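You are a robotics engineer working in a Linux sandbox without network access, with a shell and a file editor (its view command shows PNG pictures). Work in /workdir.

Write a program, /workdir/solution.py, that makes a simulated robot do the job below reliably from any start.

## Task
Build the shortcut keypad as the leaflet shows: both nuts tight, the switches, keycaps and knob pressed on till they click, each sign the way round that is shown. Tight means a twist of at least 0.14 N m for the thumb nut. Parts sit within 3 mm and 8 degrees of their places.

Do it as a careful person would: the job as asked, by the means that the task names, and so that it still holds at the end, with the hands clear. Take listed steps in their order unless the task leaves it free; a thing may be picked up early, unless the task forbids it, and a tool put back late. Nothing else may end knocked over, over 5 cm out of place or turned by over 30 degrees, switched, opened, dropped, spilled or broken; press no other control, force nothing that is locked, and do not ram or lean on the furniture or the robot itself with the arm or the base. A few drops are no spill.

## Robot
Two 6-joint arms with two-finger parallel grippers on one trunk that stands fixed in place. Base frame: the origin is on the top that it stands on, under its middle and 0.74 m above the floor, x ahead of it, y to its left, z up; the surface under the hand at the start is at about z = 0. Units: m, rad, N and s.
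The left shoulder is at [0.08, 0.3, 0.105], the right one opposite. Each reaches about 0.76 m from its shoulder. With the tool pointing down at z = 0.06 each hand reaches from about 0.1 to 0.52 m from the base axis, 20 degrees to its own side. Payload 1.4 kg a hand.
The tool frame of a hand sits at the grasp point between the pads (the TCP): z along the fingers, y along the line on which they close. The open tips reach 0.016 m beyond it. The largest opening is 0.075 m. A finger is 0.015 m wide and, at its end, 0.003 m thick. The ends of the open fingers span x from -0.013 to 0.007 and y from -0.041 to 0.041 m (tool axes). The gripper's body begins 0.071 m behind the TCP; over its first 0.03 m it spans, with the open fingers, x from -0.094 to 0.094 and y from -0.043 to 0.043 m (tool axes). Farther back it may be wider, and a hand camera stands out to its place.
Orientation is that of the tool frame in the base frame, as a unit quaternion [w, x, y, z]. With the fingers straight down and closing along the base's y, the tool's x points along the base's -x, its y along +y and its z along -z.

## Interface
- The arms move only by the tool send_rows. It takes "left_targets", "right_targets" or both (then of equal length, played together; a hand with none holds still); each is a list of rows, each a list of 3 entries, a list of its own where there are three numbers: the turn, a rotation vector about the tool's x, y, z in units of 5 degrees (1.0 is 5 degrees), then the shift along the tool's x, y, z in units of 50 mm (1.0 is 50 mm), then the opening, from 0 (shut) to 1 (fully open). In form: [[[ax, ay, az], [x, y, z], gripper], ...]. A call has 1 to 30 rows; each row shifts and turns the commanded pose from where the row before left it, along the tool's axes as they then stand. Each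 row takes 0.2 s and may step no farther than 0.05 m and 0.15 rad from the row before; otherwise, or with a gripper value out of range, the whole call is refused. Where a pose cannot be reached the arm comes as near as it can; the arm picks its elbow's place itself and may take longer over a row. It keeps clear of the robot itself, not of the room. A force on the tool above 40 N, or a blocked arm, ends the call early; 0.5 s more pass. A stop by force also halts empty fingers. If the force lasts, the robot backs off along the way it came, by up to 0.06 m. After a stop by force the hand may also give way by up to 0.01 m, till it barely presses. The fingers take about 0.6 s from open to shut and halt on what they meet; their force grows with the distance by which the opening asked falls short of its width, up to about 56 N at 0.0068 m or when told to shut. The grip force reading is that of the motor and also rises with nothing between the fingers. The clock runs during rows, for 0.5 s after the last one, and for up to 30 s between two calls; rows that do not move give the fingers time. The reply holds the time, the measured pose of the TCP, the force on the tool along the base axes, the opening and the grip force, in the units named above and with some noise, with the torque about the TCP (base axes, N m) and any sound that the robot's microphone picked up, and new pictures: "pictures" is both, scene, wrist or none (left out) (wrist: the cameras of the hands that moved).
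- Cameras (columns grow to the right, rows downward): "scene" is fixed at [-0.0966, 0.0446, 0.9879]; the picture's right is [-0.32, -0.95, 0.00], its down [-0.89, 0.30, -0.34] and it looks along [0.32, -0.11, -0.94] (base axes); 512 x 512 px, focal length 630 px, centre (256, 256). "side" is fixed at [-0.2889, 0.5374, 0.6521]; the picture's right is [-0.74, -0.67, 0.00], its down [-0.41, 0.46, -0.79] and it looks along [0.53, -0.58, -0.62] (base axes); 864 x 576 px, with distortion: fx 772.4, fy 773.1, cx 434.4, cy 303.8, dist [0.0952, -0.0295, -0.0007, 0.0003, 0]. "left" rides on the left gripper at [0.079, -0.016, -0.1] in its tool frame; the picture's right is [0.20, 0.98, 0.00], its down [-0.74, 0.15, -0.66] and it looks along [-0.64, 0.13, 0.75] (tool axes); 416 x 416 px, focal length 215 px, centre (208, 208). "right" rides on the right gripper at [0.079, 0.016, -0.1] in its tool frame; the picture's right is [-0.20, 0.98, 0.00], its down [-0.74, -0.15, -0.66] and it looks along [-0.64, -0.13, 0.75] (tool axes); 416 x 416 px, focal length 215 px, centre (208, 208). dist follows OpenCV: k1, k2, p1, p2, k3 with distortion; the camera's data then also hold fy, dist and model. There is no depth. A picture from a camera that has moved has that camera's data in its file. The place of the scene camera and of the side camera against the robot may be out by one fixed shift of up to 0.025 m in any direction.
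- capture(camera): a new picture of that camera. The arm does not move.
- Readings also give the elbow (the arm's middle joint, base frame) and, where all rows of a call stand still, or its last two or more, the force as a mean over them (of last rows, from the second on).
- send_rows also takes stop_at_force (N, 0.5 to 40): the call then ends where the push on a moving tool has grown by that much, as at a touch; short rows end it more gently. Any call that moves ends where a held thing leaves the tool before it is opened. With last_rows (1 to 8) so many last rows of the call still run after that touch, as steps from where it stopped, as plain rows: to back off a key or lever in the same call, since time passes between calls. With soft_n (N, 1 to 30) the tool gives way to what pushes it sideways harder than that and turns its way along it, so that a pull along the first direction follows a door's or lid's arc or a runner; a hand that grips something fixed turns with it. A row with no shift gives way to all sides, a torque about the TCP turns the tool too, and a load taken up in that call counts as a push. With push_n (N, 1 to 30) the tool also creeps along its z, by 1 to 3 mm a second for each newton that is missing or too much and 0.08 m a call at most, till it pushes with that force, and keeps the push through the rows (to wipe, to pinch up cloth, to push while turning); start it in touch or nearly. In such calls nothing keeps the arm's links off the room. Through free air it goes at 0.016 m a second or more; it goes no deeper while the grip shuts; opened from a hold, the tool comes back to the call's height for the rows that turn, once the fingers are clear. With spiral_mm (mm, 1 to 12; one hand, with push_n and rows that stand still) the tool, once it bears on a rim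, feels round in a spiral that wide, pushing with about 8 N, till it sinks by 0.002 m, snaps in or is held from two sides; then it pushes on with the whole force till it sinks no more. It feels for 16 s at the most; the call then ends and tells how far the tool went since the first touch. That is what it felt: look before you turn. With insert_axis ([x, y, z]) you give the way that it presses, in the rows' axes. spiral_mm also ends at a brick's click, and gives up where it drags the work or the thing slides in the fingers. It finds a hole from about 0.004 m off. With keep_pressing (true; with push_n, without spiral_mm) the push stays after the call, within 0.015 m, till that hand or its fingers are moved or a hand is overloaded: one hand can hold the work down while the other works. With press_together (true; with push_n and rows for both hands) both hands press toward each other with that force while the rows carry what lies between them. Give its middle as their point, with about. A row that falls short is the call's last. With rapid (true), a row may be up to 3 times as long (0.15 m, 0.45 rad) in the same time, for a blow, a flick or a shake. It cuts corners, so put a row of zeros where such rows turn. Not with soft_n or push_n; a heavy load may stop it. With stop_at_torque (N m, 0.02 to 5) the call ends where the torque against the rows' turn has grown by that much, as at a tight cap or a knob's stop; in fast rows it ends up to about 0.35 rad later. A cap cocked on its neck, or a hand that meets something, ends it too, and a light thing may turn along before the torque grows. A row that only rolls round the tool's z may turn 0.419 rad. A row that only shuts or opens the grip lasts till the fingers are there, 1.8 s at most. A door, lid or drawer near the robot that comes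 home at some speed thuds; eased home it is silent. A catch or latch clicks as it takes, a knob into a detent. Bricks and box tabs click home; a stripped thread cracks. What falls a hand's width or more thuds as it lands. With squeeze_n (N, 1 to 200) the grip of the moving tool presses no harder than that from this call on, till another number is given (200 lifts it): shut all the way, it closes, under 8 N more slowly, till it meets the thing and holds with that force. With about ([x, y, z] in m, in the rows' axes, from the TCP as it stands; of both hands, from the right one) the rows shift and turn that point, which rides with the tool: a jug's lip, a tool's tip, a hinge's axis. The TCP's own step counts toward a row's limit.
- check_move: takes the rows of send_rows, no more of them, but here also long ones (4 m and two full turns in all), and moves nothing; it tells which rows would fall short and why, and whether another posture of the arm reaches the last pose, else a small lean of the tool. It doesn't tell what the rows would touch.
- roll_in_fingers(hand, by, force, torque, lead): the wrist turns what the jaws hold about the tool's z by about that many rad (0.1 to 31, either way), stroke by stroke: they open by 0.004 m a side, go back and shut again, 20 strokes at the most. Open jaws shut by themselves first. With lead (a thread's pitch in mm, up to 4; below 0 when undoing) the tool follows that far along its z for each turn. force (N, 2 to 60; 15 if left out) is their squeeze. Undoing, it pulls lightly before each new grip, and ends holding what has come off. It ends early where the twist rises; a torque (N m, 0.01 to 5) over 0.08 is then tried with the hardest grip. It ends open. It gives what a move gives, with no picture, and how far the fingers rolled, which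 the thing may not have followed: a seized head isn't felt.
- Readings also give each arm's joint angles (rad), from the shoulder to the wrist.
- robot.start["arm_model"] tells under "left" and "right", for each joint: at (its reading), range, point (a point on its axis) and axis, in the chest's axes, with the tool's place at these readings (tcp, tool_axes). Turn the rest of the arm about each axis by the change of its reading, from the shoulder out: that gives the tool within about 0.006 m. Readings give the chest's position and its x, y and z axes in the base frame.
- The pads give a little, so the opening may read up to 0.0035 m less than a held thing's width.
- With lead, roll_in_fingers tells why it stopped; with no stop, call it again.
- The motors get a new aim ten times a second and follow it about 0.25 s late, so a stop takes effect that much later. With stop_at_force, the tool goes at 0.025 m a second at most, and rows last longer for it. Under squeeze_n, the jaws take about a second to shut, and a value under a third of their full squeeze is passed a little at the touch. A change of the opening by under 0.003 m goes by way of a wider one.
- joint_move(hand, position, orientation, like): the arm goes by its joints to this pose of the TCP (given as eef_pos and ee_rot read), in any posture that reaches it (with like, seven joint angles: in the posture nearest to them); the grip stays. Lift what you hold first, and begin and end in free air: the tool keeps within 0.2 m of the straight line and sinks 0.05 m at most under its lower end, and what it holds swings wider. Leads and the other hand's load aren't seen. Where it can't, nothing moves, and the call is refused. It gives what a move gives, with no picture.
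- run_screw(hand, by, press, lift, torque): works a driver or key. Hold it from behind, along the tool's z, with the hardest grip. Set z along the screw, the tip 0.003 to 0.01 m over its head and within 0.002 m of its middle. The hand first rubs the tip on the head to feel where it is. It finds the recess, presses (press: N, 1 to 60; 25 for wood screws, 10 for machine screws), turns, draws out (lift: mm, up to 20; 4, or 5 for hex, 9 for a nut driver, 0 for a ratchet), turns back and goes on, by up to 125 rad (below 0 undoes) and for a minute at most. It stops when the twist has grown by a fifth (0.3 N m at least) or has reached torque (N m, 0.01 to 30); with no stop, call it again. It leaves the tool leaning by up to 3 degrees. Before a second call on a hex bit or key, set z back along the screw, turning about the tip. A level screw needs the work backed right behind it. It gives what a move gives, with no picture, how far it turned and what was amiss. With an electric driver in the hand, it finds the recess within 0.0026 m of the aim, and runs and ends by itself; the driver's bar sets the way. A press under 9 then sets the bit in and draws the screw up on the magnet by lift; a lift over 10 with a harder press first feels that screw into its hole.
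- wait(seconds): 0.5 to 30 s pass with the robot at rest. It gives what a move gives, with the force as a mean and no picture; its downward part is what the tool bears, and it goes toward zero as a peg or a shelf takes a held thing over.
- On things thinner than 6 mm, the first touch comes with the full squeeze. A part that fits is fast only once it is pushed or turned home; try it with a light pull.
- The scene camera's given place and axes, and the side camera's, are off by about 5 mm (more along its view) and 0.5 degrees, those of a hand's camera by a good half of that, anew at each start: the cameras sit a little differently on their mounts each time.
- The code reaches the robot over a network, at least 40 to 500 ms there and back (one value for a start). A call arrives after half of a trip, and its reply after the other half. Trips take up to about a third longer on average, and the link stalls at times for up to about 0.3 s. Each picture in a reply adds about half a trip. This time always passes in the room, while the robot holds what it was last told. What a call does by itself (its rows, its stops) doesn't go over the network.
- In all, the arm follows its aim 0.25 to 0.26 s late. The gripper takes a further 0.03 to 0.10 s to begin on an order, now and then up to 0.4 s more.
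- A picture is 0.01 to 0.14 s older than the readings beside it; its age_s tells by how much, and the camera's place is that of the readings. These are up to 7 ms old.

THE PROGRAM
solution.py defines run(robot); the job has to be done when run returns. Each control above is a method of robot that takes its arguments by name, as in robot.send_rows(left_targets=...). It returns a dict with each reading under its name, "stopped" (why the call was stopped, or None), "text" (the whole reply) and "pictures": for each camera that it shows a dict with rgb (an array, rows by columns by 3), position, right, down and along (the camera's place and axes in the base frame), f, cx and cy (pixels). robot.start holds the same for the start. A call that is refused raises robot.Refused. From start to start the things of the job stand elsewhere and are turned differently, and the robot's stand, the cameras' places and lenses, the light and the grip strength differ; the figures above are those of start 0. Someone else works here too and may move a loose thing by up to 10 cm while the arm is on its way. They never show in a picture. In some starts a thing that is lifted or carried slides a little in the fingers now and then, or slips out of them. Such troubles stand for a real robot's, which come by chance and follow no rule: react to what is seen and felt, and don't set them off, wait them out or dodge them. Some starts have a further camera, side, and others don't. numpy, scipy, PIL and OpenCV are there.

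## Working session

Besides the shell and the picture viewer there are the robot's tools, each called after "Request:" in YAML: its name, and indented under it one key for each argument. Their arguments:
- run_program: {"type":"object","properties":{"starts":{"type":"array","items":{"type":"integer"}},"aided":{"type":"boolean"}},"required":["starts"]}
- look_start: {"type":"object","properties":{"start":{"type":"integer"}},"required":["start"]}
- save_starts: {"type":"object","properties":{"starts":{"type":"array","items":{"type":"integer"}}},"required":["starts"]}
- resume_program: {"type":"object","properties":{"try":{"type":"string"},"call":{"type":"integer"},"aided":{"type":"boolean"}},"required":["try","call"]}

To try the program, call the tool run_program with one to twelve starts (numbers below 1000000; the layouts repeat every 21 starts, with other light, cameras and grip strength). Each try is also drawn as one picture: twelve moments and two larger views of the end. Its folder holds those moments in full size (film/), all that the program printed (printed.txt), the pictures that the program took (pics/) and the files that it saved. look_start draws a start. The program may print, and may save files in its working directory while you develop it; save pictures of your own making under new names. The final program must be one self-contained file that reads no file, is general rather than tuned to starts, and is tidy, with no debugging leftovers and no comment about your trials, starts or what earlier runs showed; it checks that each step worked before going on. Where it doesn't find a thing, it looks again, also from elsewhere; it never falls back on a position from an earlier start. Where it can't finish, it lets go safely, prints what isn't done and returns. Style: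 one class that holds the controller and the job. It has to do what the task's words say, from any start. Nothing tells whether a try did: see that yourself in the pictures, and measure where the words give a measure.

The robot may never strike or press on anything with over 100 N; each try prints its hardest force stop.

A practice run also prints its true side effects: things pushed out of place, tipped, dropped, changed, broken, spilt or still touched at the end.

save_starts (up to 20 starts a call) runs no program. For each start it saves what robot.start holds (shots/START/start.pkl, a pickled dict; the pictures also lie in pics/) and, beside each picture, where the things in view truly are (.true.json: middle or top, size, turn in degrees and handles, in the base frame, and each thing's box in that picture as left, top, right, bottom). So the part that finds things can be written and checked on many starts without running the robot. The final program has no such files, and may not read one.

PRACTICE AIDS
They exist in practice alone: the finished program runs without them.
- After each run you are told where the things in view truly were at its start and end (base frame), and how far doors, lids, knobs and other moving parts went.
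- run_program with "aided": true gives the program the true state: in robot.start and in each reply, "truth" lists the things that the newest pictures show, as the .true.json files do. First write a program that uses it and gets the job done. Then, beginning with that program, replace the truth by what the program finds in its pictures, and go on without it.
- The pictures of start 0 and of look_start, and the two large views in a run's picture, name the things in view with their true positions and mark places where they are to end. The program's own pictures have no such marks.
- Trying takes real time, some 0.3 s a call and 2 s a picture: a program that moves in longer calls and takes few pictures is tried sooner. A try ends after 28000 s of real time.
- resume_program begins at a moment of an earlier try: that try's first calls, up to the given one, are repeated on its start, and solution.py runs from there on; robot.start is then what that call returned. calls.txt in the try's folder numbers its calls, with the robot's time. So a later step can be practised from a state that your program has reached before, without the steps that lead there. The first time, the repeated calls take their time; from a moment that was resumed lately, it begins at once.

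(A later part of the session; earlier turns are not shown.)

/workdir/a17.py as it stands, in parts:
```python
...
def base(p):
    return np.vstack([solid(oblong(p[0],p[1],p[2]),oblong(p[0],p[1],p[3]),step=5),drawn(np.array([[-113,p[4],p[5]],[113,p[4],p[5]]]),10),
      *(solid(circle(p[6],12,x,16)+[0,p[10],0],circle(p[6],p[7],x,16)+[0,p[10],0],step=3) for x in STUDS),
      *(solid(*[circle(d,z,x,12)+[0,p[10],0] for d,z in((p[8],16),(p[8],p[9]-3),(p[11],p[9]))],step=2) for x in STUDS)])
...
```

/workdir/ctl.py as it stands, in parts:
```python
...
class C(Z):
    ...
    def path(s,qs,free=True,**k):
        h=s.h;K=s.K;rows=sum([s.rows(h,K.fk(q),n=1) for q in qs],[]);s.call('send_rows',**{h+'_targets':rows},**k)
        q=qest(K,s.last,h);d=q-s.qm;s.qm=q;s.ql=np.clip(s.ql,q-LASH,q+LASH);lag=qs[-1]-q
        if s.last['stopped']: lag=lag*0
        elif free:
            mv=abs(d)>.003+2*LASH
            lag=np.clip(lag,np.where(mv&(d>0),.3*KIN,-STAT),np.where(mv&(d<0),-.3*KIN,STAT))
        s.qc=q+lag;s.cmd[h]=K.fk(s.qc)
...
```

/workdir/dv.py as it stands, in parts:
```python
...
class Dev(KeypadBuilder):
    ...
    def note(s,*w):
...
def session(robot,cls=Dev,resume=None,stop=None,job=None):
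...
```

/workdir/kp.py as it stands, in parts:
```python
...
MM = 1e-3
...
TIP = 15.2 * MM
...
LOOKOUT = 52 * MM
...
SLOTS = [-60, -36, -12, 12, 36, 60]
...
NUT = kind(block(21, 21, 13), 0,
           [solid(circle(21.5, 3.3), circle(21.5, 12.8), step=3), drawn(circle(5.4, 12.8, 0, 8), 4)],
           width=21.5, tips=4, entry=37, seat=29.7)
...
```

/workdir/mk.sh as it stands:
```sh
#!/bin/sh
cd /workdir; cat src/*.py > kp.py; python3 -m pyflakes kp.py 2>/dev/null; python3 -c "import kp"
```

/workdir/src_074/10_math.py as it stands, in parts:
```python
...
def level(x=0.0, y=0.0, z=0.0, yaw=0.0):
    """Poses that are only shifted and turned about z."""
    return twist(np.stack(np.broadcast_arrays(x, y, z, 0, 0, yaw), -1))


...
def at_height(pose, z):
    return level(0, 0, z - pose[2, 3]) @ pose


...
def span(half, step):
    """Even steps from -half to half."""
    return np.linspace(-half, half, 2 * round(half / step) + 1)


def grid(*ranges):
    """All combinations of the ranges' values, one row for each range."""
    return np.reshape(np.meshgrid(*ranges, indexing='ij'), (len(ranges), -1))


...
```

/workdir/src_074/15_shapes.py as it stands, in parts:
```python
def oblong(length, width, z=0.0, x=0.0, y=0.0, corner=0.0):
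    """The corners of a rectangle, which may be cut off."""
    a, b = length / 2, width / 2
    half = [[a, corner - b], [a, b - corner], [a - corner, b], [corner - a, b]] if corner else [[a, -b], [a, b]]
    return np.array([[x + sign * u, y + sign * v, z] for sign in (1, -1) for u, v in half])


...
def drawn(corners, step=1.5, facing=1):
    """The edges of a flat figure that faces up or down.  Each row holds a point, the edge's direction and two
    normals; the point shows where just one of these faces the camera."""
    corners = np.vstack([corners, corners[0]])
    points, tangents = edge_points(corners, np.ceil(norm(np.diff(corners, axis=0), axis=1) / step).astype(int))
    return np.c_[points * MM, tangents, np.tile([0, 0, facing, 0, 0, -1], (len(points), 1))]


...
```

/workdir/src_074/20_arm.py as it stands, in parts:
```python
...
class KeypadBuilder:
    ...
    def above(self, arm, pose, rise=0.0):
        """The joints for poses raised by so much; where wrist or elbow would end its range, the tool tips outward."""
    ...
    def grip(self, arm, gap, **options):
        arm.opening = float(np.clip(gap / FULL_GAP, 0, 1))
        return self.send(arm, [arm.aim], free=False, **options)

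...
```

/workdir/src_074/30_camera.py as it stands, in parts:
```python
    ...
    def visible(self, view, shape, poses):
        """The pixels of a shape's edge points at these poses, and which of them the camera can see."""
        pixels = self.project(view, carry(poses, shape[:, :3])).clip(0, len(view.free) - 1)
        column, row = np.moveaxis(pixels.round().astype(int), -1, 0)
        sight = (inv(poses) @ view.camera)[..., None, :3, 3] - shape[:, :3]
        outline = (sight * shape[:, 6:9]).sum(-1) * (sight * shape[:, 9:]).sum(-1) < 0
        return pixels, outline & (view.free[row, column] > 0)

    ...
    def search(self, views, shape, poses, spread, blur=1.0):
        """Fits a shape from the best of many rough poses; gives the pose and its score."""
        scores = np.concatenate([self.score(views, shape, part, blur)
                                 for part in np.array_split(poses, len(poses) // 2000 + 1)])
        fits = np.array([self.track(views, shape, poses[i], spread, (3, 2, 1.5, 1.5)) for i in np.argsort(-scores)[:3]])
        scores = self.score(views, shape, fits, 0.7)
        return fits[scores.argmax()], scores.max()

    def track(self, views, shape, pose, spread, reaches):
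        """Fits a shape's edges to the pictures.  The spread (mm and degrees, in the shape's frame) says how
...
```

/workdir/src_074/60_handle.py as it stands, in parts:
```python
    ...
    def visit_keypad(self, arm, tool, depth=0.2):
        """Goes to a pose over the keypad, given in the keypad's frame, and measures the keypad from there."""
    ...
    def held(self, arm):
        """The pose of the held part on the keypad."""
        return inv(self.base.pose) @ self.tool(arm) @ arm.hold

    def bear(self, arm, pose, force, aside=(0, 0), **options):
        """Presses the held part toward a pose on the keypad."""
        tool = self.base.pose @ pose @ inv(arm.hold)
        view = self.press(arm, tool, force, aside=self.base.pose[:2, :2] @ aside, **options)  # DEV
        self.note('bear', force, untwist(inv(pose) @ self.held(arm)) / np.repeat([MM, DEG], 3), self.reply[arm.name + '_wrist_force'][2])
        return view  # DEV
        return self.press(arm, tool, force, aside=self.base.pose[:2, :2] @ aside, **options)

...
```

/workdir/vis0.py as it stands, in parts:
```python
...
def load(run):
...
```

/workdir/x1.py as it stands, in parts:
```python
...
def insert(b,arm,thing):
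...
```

```bash
cd /workdir; sed -n 262,300p src/60_handle.py; cat src/20_arm.py
```

```text
        self.note('bear', force, untwist(inv(pose) @ self.held(arm)) / np.repeat([MM, DEG], 3), self.reply[arm.name + '_wrist_force'][2])
        return view  # DEV
        return self.press(arm, tool, force, aside=self.base.pose[:2, :2] @ aside, **options)

    def align(self, arm, pose):
        """Brings the held part's leading point to where it would sink onto a pose on the keypad."""
        kind = arm.load.kind
        lead, rise = arm.hold @ level(kind.lead), (8 if kind.long else 6) * MM
        view = self.hover(arm, lead, self.base.pose @ pose, rise, pace=0.5, look=not kind.long)
        if view:
            arm.load.pose = view.tool @ arm.hold
            self.watch_keypad(view)
        self.trim(arm, self.base.pose @ pose, 0.4 * MM, 0.4 * rise, lead, rise, kind.lever)
        self.note('aligned', untwist(inv(pose) @ self.held(arm) @ level(kind.lead)) / np.repeat([MM, DEG], 3))

    def slide_in(self, arm, aim, way):
        """Dips one corner of a leaning switch into its hole, slides it into the hole's corner and sets it
        upright; gives whether it has gone in."""
        leaning = at_height(aim, SWITCH.entry)
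        leaning[:3, :3] = turn(np.cross([0, 0, LEAN], [*way, 0])) @ aim[:3, :3]
        self.align(arm, level(*way * -2.4 * MM) @ leaning)
        self.sink(arm, arm.hold, (self.base.pose @ leaning)[2, 3], 2)
        self.bear(arm, at_height(leaning, 23 * MM), 1.5, 3 * way)
        self.bear(arm, at_height(aim, 22 * MM), 1, 0.5 * way)
        caught = norm((self.held(arm) - aim)[:2, 3]) < 3.7 * MM
        if caught:
            self.bear(arm, level(*self.held(arm)[:2, 3], aim[2, 3], heading(aim)), SWITCH.force)
        return 'snap' in self.sounds or (caught and self.held(arm)[2, 3] + GIVE * SWITCH.force < 21 * MM)

    def slip_on(self, arm, aim):
        """Lowers the held part over its stud, stem or shaft for as long as it follows; gives whether it has
        gone on."""
        kind = arm.load.kind
        entry, lead = at_height(aim, kind.entry) @ twist([kind.lead, 0, 0, 0, kind.dip, 0]), arm.hold @ level(kind.lead)
        self.align(arm, entry)
        sunk = self.descend(arm, lead, (self.base.pose @ (aim if kind is CAP else entry))[2, 3], 4 * MM)
        self.note('sunk', untwist(inv(entry) @ self.held(arm) @ level(kind.lead)) / np.repeat([MM, DEG], 3), self.reply[arm.name + '_finger_force'])
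        if sunk < 2.5 * MM and kind not in (CAP, KNOB):
            return False


class Stuck(Exception):
    """The job cannot go on."""


class Mishap(Exception):
    """A step went wrong and may be tried again."""


class KeypadBuilder:
    """The controller of both arms, and the job."""

    def __init__(self, robot):
        self.robot = robot
        self.reply = robot.start
        self.arms = [self.make_arm('left', 1), self.make_arm('right', -1)]
        self.sounds = []
        self.clicks = 0
        self.sprung = 0
        self.views = []
        self.busy = None
        self.forget_parts()

    def forget_parts(self):
        self.things = leaflet()
        self.base, self.board, self.plate = self.things[:3]
        self.nuts = self.things[3:5]
        self.base.slot, self.base.done = np.eye(4), True
        self.fixtures = []
        self.clutter = cKDTree(np.empty((0, 2)))
        self.table = (0.26, 0.0), (0.32, 0.7)
        self.rear = level(0.6)

    def note(self, *what): pass  # DEV

    # ------------------------------------------------------------------ kinematics

    def make_arm(self, name, side):
        start = self.robot.start
        model, picture = start['arm_model'][name], start['pictures'][name]
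        chest = np.array([0, 0, start['chest position'][2]])
        home, limits = np.array(model['at'])[JOINTS], np.array(model['range'])[JOINTS]
        limits[2, 0] = STRAIGHT_ELBOW
        tool_axes = Rotation.from_matrix(np.array(model['tool_axes']).T).as_matrix()
        camera_axes = np.c_[picture['right'], picture['down'], picture['along']]
        camera = frame(Rotation.from_matrix(camera_axes).as_matrix(), picture['position'])
        tcp = frame(tool_axes, model['tcp'] + chest)
        lens = np.array([[picture['f'], 0, picture['cx'] - 0.5],
                         [0, picture['f'], picture['cy'] - 0.5], [0, 0, 1]])
        return Record(name=name, side=side, home=home, limits=limits,
                      points=np.array(model['point'])[JOINTS] + chest,
                      axes=unit(np.array(model['axis'])[JOINTS]), tcp=tcp, lens=lens,
                      mount=inv(tcp) @ camera, errors=USUAL_ERRORS.copy(), motor=home.copy(),
                      link=home.copy(), aim=home.copy(), opening=1.0, gap=FULL_GAP, load=None, hold=None,
                      touches=np.empty((0, 6)))

    @staticmethod
    def chain(arm, joints):
        """The tool's pose as the motors tell it, with each joint's axis and a point on it."""
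        spins = turn(arm.axes * (joints - arm.home)[..., None])
        steps = frame(spins, arm.points - (spins @ arm.points[..., None])[..., 0])
        poses = np.stack(list(itertools.accumulate(np.moveaxis(steps, -3, 0), np.matmul)), -3)
        axes = (poses[..., :3, :3] @ arm.axes[..., None])[..., 0]
        points = (poses[..., :3, :3] @ arm.points[..., None])[..., 0] + poses[..., :3, 3]
        return poses[..., 5, :, :] @ arm.tcp, axes, points

    def jacobian(self, arm, joints, offset=np.eye(4)):
        tcp, axes, points = self.chain(arm, joints)
        shifts = np.cross(axes, (tcp @ offset)[..., None, :3, 3] - points)
        return np.swapaxes(np.concatenate([shifts, axes], -1), -1, -2)

    def tool(self, arm, joints=None, errors=None):
        """The tool's true pose: the joints are off, and they sag under the links' weight."""
        joints = arm.link if joints is None else joints
        offset, sag, foot, _ = np.moveaxis(arm.errors if errors is None else errors, -2, 0)
        tcp, axes, points = self.chain(arm, joints)
        middles = points.copy()
        middles[..., 1:3, :] = (points[..., 1:3, :] + points[..., 2:4, :]) / 2
        middles[..., 5, :] = (tcp @ [-0.04, 0, -0.12, 1])[..., :3]
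        beyond = np.triu(np.tile(LINK_MASSES, (6, 1)))
        levers = beyond @ middles - beyond.sum(1)[:, None] * points
        torques = (axes * np.cross(levers, [0, 0, -9.81])).sum(-1)
        return twist(foot) @ self.chain(arm, joints + offset + sag * torques)[0]

    def solve(self, arm, goal, margin=0.03):
        """The joints that truly put the tool at the goals, and which goals they reach."""
        wrist = goal @ [-0.044, 0, -0.166, 1]
        bearing = np.arctan2(wrist[..., 1] - arm.points[0, 1], wrist[..., 0] - arm.points[0, 0])
        roll = wrap(np.arctan2(-goal[..., 0, 1], goal[..., 1, 1]) - bearing)
        joints = np.stack(np.broadcast_arrays(-bearing * arm.side, 0.3, 1.6, 1.2, 1.57, roll * arm.side), -1)
        for _ in range(12):
            pose = self.tool(arm, joints)
            skew = np.cross(pose[..., :3, :3], goal[..., :3, :3], axis=-2).sum(-1) / 2
            error = np.concatenate([(goal - pose)[..., :3, 3], skew], -1)
            if abs(error).max(initial=0) < 1e-5:
                break
            jacobian = self.jacobian(arm, joints)
            flipped = np.swapaxes(jacobian, -1, -2)
            step = np.linalg.solve(flipped @ jacobian + 1e-6 * np.eye(6), flipped @ error[..., None])[..., 0]
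            joints = joints + step / np.maximum(1, abs(step).max(-1, keepdims=True) / 0.5)
        inside = (joints > arm.limits[:, 0] + margin) & (joints < arm.limits[:, 1] - margin)
        return joints, inside.all(-1) & (abs(error).max(-1) < 2e-4)

    @staticmethod
    def within(arm, joints):
        return np.clip(joints, *(arm.limits + [0.01, -0.01]).T)

    # ------------------------------------------------------------------ motion

    def read_joints(self, arm):
        """The joint readings, made finer by the reading of the tool's pose."""
        joints = np.array(self.reply[arm.name + '_joint angles'])[JOINTS]
        w, x, y, z = self.reply[arm.name + '_ee_rot']
        pose = self.chain(arm, joints)[0]
        error = np.r_[self.reply[arm.name + '_eef_pos'] - pose[:3, 3],
                      (Rotation.from_quat([x, y, z, w]) * Rotation.from_matrix(pose[:3, :3].T)).as_rotvec()]
        weights = 1 / np.repeat([5e-5, 6e-4], 3)
        system = self.jacobian(arm, joints) * weights[:, None]
        return joints + np.linalg.solve(system.T @ system + np.eye(6) / 5e-4 ** 2, system.T @ (error * weights))

    def steps(self, arm, path):
        """The tool's shift and turn from each joint aim to the next."""
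        poses = self.chain(arm, np.array(path))[0]
        return np.array([untwist(step) for step in inv(poses[:-1]) @ poses[1:]]).reshape(-1, 2, 3)

    def command(self, control, arm, path, **options):
        """Hands joint aims to a control as rows, and counts the clicks of parts that latch or spring out."""
        rows = [[(spin / (5 * DEG)).tolist(), (shift / 0.05).tolist(), arm.opening]
                for shift, spin in self.steps(arm, [arm.aim, *path])]
        try:
            reply = control(**{arm.name + '_targets': rows}, **options)
        except self.robot.Refused as refusal:
            raise Mishap('the robot refused a move: %s' % refusal) from None
        heard = re.findall(r'\w+', reply.get('heard') or '')
        self.sounds += heard
        self.clicks += heard.count('snap') - heard.count('pop')
        self.sprung += heard.count('pop')
        return reply

    def send(self, arm, path, free=True, look=False, **options):
        """Plays joint aims, one a row, and notes where the arm has got to."""
        longest = np.array([0.046, 0.142]) * (3 if options.get('rapid') else 1)
        path = self.within(arm, path)
        for _ in range(3):
            counts = (norm(self.steps(arm, [arm.aim, *path]), axis=2) / longest).max(1)
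            path = [aim for start, goal, count in zip([arm.aim, *path], path, counts)
                    for aim in np.linspace(start, goal, int(count) + 2)[1:]]
        if len(path) + look > 30:
            self.send(arm, path[:24], free, **options)
            return self.send(arm, path[24:], free, look, **options)
        self.reply = self.command(self.robot.send_rows, arm, path + path[-1:] * look,
                                  pictures='wrist' if look else 'none', **options)
        motor = self.read_joints(arm)
        arm.motor, arm.aim = motor, motor + self.lag(arm, path, motor, free)
        arm.link = np.clip(arm.link, motor - BACKLASH, motor + BACKLASH)
        arm.gap = self.reply[arm.name + '_finger_gap']
        if arm.load and arm.gap < arm.load.kind.width - 5 * MM:
            raise Mishap('the %s slipped out of the fingers' % arm.load.name)
        if self.reply['stopped'] and 'stop_at_torque' not in options:
            raise Mishap('the %s arm was stopped: %s' % (arm.name, self.reply['stopped']))
        self.note('short?', [value for key, value in self.reply.items() if 'out of reach' in key])
        return self.make_view(arm) if look else None

    def push(self, arm):
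        return self.reply[arm.name + '_wrist_force'][2]

    def fell_short(self):
        return any('out of reach' in key for key in self.reply)

    def lag(self, arm, path, motor, free):
        """How far the robot's aim lies from its joints after a path.  Rows are only steps, so errors would add up;
        but in free air nothing else than friction holds a joint back."""
        lag = path[-1] - motor
        if self.reply['stopped']:
            return 0 * lag
        if self.fell_short():
            return lag.clip(-SLIDE, SLIDE)
        if not free or abs(self.push(arm)) > 3:
            return lag
        joints, stretch = arm.motor, 0
        for aim in path:
            step = joints.clip(aim - SLIDE, aim + SLIDE) - joints
            joints, stretch = joints + step, np.where(step * stretch < 0, step, stretch + step)
        return (lag + 0.25 * (abs(stretch) > 0.012) * (np.sign(stretch) * SLIDE - lag)).clip(-STICK, STICK)

    def route(self, arm, stops, pace=1.0):
        """Aims on straight lines in joint space, the last beyond the goal by what friction will take."""
        last = stops[-1] - ([arm.link] + list(stops))[-2]
        stops, path = [arm.aim, *stops[:-1], stops[-1] + np.tanh(last / 0.01) * (SLIDE + BACKLASH)], []
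        for start, goal in zip(stops, stops[1:]):
            count = 20 * (norm(self.steps(arm, np.linspace(start, goal, 21)), axis=2) / [0.04, 0.135]).max()
            path += [*np.linspace(start, goal, int(count / pace) + 2)[1:], goal]
        return path[:-1]

    def glide(self, arm, joints, pace=1.0, **options):
        return self.send(arm, self.route(arm, [joints], pace), rapid=pace > 1, **options)

    def move(self, arm, pose, **options):
        return self.glide(arm, self.above(arm, pose)[0], **options)

    def above(self, arm, pose, rise=0.0):
        """The joints for poses raised by so much; where wrist or elbow would end its range, the tool tips outward."""
        pose = level(0, 0, rise) @ pose
        across = unit(np.cross(pose[..., :3, 3] - arm.points[0], [0, 0, 1]))
        joints, reached = self.solve(arm, pose)
        for _ in range(6):
            excess = np.maximum(joints[..., 3:4] - arm.limits[3, 1] + 0.05,
                                0.4 * (STRAIGHT_ELBOW + 0.05 - joints[..., 2:3])).clip(0, 0.3)
            if excess.max() < 0.015:
                break
            pose = frame(turn(across * excess) @ pose[..., :3, :3], pose[..., :3, 3])
            joints, reached = self.solve(arm, pose)
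        return self.within(arm, joints), reached

    def grip(self, arm, gap, **options):
        arm.opening = float(np.clip(gap / FULL_GAP, 0, 1))
        return self.send(arm, [arm.aim], free=False, **options)

    def landing(self, arm, offset, height, joints=None):
        """The joints that bring a frame on the tool to a height by the shoulder alone."""
        joints = (arm.link if joints is None else joints).copy()
        for _ in range(3):
            joints[1] += (height - (self.tool(arm, joints) @ offset)[2, 3]) / self.jacobian(arm, joints, offset)[2, 1]
        return joints

    def hover(self, arm, offset, goal, rise, **options):
        """Goes to where the shoulder alone has to sink by so much to bring a frame on the tool to the goal."""
        joints = self.above(arm, goal @ inv(offset))[0]
        return self.glide(arm, self.landing(arm, offset, goal[2, 3] + rise, joints), **options)

    def trim(self, arm, goal, tolerance, band, offset=np.eye(4), rise=0.0, lever=0.0):
        """Nudges single joints past their friction till a frame on the tool is at a goal, or would sink onto it
        from a rise.  The height has to be right within a band, and a turn about z counts by how far it moves
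        the end of the lever."""
        for _ in range(10):
            joints = self.landing(arm, offset, goal[2, 3]) if rise else arm.link
            pose, jacobian = self.tool(arm, joints) @ offset, self.jacobian(arm, joints, offset)
            error = np.r_[(goal - pose)[:3, 3], 0, 0, wrap(heading(goal) - heading(pose))]
            askew = abs(error[5]) * lever > 2 * tolerance
            step, used = np.zeros(6), [0, 1, 2] + [5] * bool(askew)
            if askew or norm(error[:2]) > tolerance or abs(error[2]) > band:
                step[used] = np.linalg.solve(jacobian[np.ix_(used, used)], error[used])
                step[:3] *= abs(step[:3]) * norm(jacobian[:3, :3].T / [tolerance, tolerance, band], axis=1) > 0.7
            if rise:
                step[1] = 0
                lift = self.landing(arm, offset, goal[2, 3] + rise, arm.link + step)[1] - arm.link[1]
                step[1] = lift * (abs(lift * jacobian[2, 1]) > band)
            way, lag = np.sign(step), arm.aim - arm.motor
            self.note('  trim', error[[0, 1, 2, 5]] / MM, step / MM, lag / MM)
            if not step.any() or (way * lag > 2.2 * STICK).any():
                break
            slack = way * (arm.link - arm.motor) + BACKLASH
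            nudge = np.maximum(way * lag + np.maximum(0.6 * abs(step), 0.3 * SLIDE), SLIDE + slack + abs(step))
            self.send(arm, [arm.motor + np.where(step, way * nudge, lag * [1, 0.3, 0.3, 0.3, 0.3, 0.3])], free=False)

    def sink(self, arm, offset, height, force=0.0):
        """Takes a frame on the tool to a height, and so far beyond that it would push with a force.  Only the
        shoulder moves, so that friction keeps the other joints as they are."""
        height -= force * (self.jacobian(arm, arm.link, offset)[2, 1] ** 2 / STIFFNESS[1] + 0.45 * MM)
        start = arm.motor + (arm.aim - arm.motor) * [0.6, 1, 0, 0.3, 0.3, 0.3]
        end, shoulder = start.copy(), self.landing(arm, offset, height)[1]
        end[1] = shoulder + SLIDE[1] * np.sign(shoulder - arm.link[1])
        count = int(abs(height - (self.tool(arm) @ offset)[2, 3]) / (3.5 * MM)) + 2
        self.send(arm, np.linspace(start, end, count), free=False)

    def descend(self, arm, offset, height, past):
        """Sinks till a frame on the tool bears on what it should meet at a height, or is so far past it, or
        something clicks; gives how far past it has got."""
        heard = len(self.sounds)
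        for force in np.arange(4, 20, 2.5):
            self.sink(arm, offset, height, force)
            push = self.push(arm)
            sunk = height - (self.tool(arm) @ offset)[2, 3] - GIVE * push
            if push > TOUCH or sunk > past or 'snap' in self.sounds[heard:]:
                break
        self.note('descend', sunk / MM, force, push)
        return sunk

    def press(self, arm, pose, force, pace=0.12, aside=(0, 0), **options):
        """Aims at a pose and so far beyond it that the tool pushes down, and maybe aside, with a force."""
        joints = self.above(arm, pose)[0]
        torques = [*aside, -force] @ self.jacobian(arm, joints)[:3]
        return self.glide(arm, joints + torques * (1 / STIFFNESS + arm.errors[1]), pace, free=False, **options)
```

```bash
cd /workdir; cat k3.py; cat dv.py; cat exp067.py
```

```text
# plate against board offset (board minus plate, keypad frame) from the logged keypad views
from dv import *
import re
b=object.__new__(KeypadBuilder)
np.set_printoptions(precision=2)
for r in sorted(sum((glob.glob('runs/'+p) for p in sys.argv[1:]),[])):
    try: F=pickle.load(open(r+'/fits.pkl','rb'));L=open(r+'/log.txt').read().split('\n')
    except: continue
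    cps={' '.join(l.split()[3:]):int(l.split()[0]) for l in L[::-1] if ' checkpoint ' in l}
    if 'yellow switch' not in cps: continue
    base=pickle.load(open(r+'/cp_yellow_switch.pkl','rb'))['base'].pose
    end=[int(l.split()[0]) for l in L if ' aligned ' in l and int(l.split()[0])>cps['yellow switch']]
    if not end: continue
    pop=any('pop' in l and cps['yellow switch']<int(l.split()[0])<=cps.get('blue switch',9999) for l in L if re.match(r'\d+ ',l))
    R={}
    for name,call,v,sh,P,*_ in F:
        if name!='keypad' or not cps['first nut']<call<=end[0]: continue
        stage=0 if call<cps['first nut']+40 else 1 if cps['second nut']<call<cps['yellow switch'] else 2 if call>cps['yellow switch'] else 0
        v.image=v.image.astype(np.float32);P=P.astype(float)
        piv=(inv(base)@P)[0,3];best=None
        # the pivot from the shape: the plate's outline ends at +-107
        holes=np.vstack([drawn(oblong(14.2,14.2,0,x),1.5) for x in SLOTS])
        Q,sc=b.search([v],holes,P@level(-piv+span(11,.5)*MM),[1,1,2,.5,.5,.5])
        eye=(inv(Q)@v.camera)[:3,3]/MM
        for x in SLOTS[:5]:
            if norm(eye[:2]-[x,0])/eye[2]>.45: continue
            h=drawn(oblong(14.2,14.2,0,x),1);m=drawn(oblong(2.8,2.8,-5,x),.6)
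            if b.visible(v,h,Q)[1].mean()<.95: continue
            H=b.track([v],h,Q,[1,1,.01,.01,.01,.01],(1.5,1.5));M,s2=b.search([v],m,H@level(*grid(span(1,.25),span(1,.25))*MM),[1,1,.01,.01,.01,.01],.7)
            if s2>.3: R.setdefault(stage,[]).append((inv(H)@M)[:2,3]/MM)
    print(r[5:],'POP' if pop else '   ',*['%-14s n%-2d'%(np.median(R[k],0),len(R[k])) if k in R else ' '*18 for k in range(3)])
import os
for k in('OMP_NUM_THREADS','OPENBLAS_NUM_THREADS'): os.environ[k]='1'
import sys,pickle,glob,time; sys.path.insert(0,'/workdir')
from kp import *
import kp
cv2.setNumThreads(1)
np.set_printoptions(suppress=True,linewidth=220,precision=1)
class Tap:
    """logs every call"""
    def __init__(s,r): s.r=r;s.start=r.start;s.Refused=r.Refused;s.log=[('start',{},r.start)]
    def __getattr__(s,n):
        def f(**k):
            r=getattr(s.r,n)(**k);s.log.append((n,k,r));return r
        return f
def pack(v): return Record(**{**vars(v),'image':v.image.astype(np.uint8)})
def save(b,name='state.pkl',**extra):
    d={k:v for k,v in vars(b).items() if k not in('robot','reply','views')};d['views']=[pack(v) for v in b.views];d.update(extra);pickle.dump(d,open(name,'wb'))
def restore(run,name='state.pkl',cls=None):
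    b=object.__new__(cls or KeypadBuilder);vars(b).update(pickle.load(open((glob.glob('/workdir/runs/'+run)+glob.glob('/workdir/st/'+run))[0]+'/'+name,'rb')))
    for v in b.views+getattr(b,'close',[]): v.image=v.image.astype(np.float32)
    return b
KINDS=dict(base=BASE,board=BOARD,plate=PLATE,nut=NUT,switch=SWITCH,keycap=CAP,knob=KNOB)
def rekind(b):
    new=leaflet()
    for n in new:
        t=[t for t in b.things if t.name==n.name][0];k=[f.kind for f in t.forms].index(t.kind) if hasattr(t,'forms') else 0
        vars(n).update({a:v for a,v in vars(t).items() if a in('pose','slot','done','upset','turned','tried','vague','origin')},**vars(n.forms[min(k,len(n.forms)-1)]))
    for a in b.arms:
        if a.load: a.load=[n for n in new if n.name==a.load.name][0]
    b.things=new;b.base,b.board,b.plate=new[:3];b.nuts=new[3:5]
    for k,v in dict(rear=level(.6),clicks=0,table=((.26,0),(.32,.7))).items(): vars(b).setdefault(k,v)
    return b
def fmt(x):
    if isinstance(x,np.ndarray): return '['+' '.join('%.1f'%v for v in x.ravel())+']'
    if isinstance(x,(float,np.floating)): return '%.2f'%x if abs(x)<1 else '%.1f'%x
    return str(x)
class Dev(KeypadBuilder):
    """logs notes to log.txt, fits to fits.pkl, checkpoints to cp_N.pkl"""
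    calls0=0;stop=None;cur='';limit=1700
    def calls(s): return s.calls0+len(s.robot.log)-1
    def note(s,*w):
        if w[0]=='short?' and not w[1]: return
        if w[0]=='checkpoint':
            pickle.dump({**{k:v for k,v in vars(s).items() if k not in('robot','reply','views','fits')},'views':[Record(**{**vars(v),'image':None,'free':None}) for v in s.views],'calls0':s.calls()},open('cp_%s.pkl'%w[1].replace(' ','_'),'wb'))
            if not s.calls0 and w[1]=='board': save(s)
        k=[i for i,x in enumerate(w) if hasattr(x,'camera')]
        if k:
            v=w[k[0]];s.fits=getattr(s,'fits',[]);w,rest=w[:k[0]]+('#%d'%len(s.fits),),w[k[0]+1:]
            s.fits.append((w[0],s.calls(),Record(**{**vars(pack(v)),'arm':Record(name=v.arm.name,lens=v.arm.lens)}),*[np.array(x,np.float32) for x in rest],s.reply.get('truth')))
        if w[0]=='checkpoint': s.cur=w[1]
        if w[0] in('ends','located','confirm','load','sunk','eased','MISHAP','gap','left','aligned'):
            key=s.cur.replace('first ','').replace('second ','').split()[0];me=[t for t in s.things if t.name==s.cur]
            T=[t for t in s.reply.get('truth') or [] if key in t['name']]
            if T and me and me[0].pose is not None:
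                a=s.busy;p=(s.tool(a)[:3,3] if a else me[0].pose[:3,3]);t=min(T,key=lambda t:norm(np.array(t['centre'])-p))
                w=w+('| z%d-%d t%d'%(t['foot_top_z'][0]*1e3,t['foot_top_z'][1]*1e3,t['tilt']),)+((np.array(t['centre'][:2])*1e3,) if w[0]=='MISHAP' else ())
        if s.calls()>s.limit: raise KeyboardInterrupt
        open('log.txt','a').write('%d %.0fs '%(s.calls(),s.reply['clock'])+' '.join(map(fmt,w))+'\n')
        if w[0]=='checkpoint' and w[1]==s.stop: raise KeyboardInterrupt
def session(robot,cls=Dev,resume=None,stop=None,job=None):
    import traceback
    r=Tap(robot)
    if resume:
        b=object.__new__(cls);vars(b).update(pickle.load(open(glob.glob('/workdir/runs/'+resume[0])[0]+'/cp_%s.pkl'%resume[1],'rb')));rekind(b);b.robot=r;b.reply=robot.start
    else: b=cls(r)
    b.stop=stop
    try: (job or cls.work)(b)
    except KeyboardInterrupt: pass
    except Exception as e: open('log.txt','a').write(traceback.format_exc());print('EXC',repr(e)[:200])
    finally:
        pickle.dump(getattr(b,'fits',[]),open('fits.pkl','wb'));pickle.dump([(n,k,{a:c for a,c in x.items() if a!='pictures'}) for n,k,x in r.log],open('log.pkl','wb'));print('cpu %.0f'%time.process_time())
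import sys,os;sys.path.insert(0,'/workdir')
from dv import *
class Exp(Dev):
    limit=1700
def run(robot): session(robot,Exp)
```

```bash
cd /workdir; cat > t1.py <<'E'
from dv import *
for s in (210,220,224,228,400,404):
    L=pickle.load(open('runs/074_start%d/log.pkl'%s,'rb'));last=None
    print('==',s)
    for i,(n,k,x) in enumerate(L[:260]):
        T=x.get('truth') or []
        d={t['name']:(t['centre'],t.get('turn')) for t in T if any(w in t['name'] for w in('base','case','tray'))}
        if d and d!=last: print(i,d);last=d
print(T[:3] or L[0][2]['truth'][:4])
E
python t1.py | cut -c1-900
```

```text
== 210
0 {'keypad base': ([0.202, -0.019, 0.019], None)}
== 220
0 {'keypad base': ([0.246, 0.096, 0.019], None)}
188 {'keypad base': ([0.245, 0.096, 0.019], None)}
== 224
0 {'keypad base': ([0.248, 0.005, 0.019], None)}
220 {'keypad base': ([0.248, 0.006, 0.019], None)}
== 228
0 {'keypad base': ([0.26, 0.005, 0.019], None)}
193 {'keypad base': ([0.259, 0.005, 0.019], None)}
209 {'keypad base': ([0.259, 0.006, 0.019], None)}
== 400
0 {'keypad base': ([0.118, -0.071, 0.019], None)}
== 404
0 {'keypad base': ([0.226, 0.323, 0.019], None)}
[{'name': 'keypad base', 'centre': [0.226, 0.323, 0.019], 'size': [0.226, 0.074, 0.037], 'yaw': -85.0, 'tilt': 0, 'foot_top_z': [0.0, 0.037]}, {'name': 'circuit board', 'centre': [0.233, 0.323, 0.027], 'size': [0.21, 0.044, 0.018], 'yaw': -85.0, 'tilt': 0, 'foot_top_z': [0.018, 0.036]}, {'name': 'switch plate', 'centre': [0.233, 0.323, 0.023], 'size': [0.214, 0.048, 0.004], 'yaw': -85.0, 'tilt': 0, 'foot_top_z': [0.021, 0.025]}]
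```

```bash
cd /workdir; cat > exp075.py <<'E'
import sys,os;sys.path.insert(0,'/workdir')
from dv import *
S=int(os.getcwd().split('start')[-1]) if 'start' in os.getcwd() else 0
class Exp(Dev):
    limit=500
    def register(s,arm):
        pose=s.held(arm);off=(pose@inv(arm.hold))[0,3];s.last=arm,pose@inv(arm.hold)
        for rise,force in [(2*MM,0),(0,1)][S%2:]:
            s.bear(arm,level(z=rise)@pose@level(yaw=0.25*off),force,(3.2,-3.0))
        arm.load=None;s.grip(arm,arm.gap+8*MM)
    def measure(s):
        arm,tool=s.last;tool=at_height(tool,LOOKOUT+TIP);cam=(tool@arm.mount)[:3,3];R={}
        holes=np.vstack([drawn(oblong(14.2,14.2,0,x),1.5) for x in SLOTS])
        for x0 in (-50,-12,25):
            t=level(x0*MM-cam[0],-cam[1])@tool
            if not s.above(arm,s.base.pose@t)[1]: continue
            v=s.visit_keypad(arm,t)
            Q,sc=s.search([v],holes,s.base.pose@level(span(1,.5)*MM,0,25*MM),[1,1,2,.5,.5,.5])
            eye=(inv(Q)@v.camera)[:3,3]/MM
            for x in SLOTS[:5]:
                if norm(eye[:2]-[x,0])/eye[2]>.45: continue
                h=drawn(oblong(14.2,14.2,0,x),1);m=drawn(oblong(2.8,2.8,-5,x),.6)
                if s.visible(v,h,Q)[1].mean()<.95: continue
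                H=s.track([v],h,Q,[1,1,.01,.01,.01,.01],(1.5,1.5));M,s2=s.search([v],m,H@level(*grid(span(1,.25),span(1,.25))*MM),[1,1,.01,.01,.01,.01],.7)
                if s2>.3: R.setdefault(x,[]).append((inv(H)@M)[:2,3]/MM)
        s.note('OFFSET v%d'%(S%2),*['%d:(%.2f %.2f)n%d'%(x,*np.median(R[x],0),len(R[x])) for x in sorted(R)])
    def fit(s,thing):
        if thing.kind is NUT: s.measure();raise KeyboardInterrupt
        super().fit(thing)
def run(robot): session(robot,Exp)
E
./mk.sh; cp exp075.py solution.py
```

```text
(no output)
```

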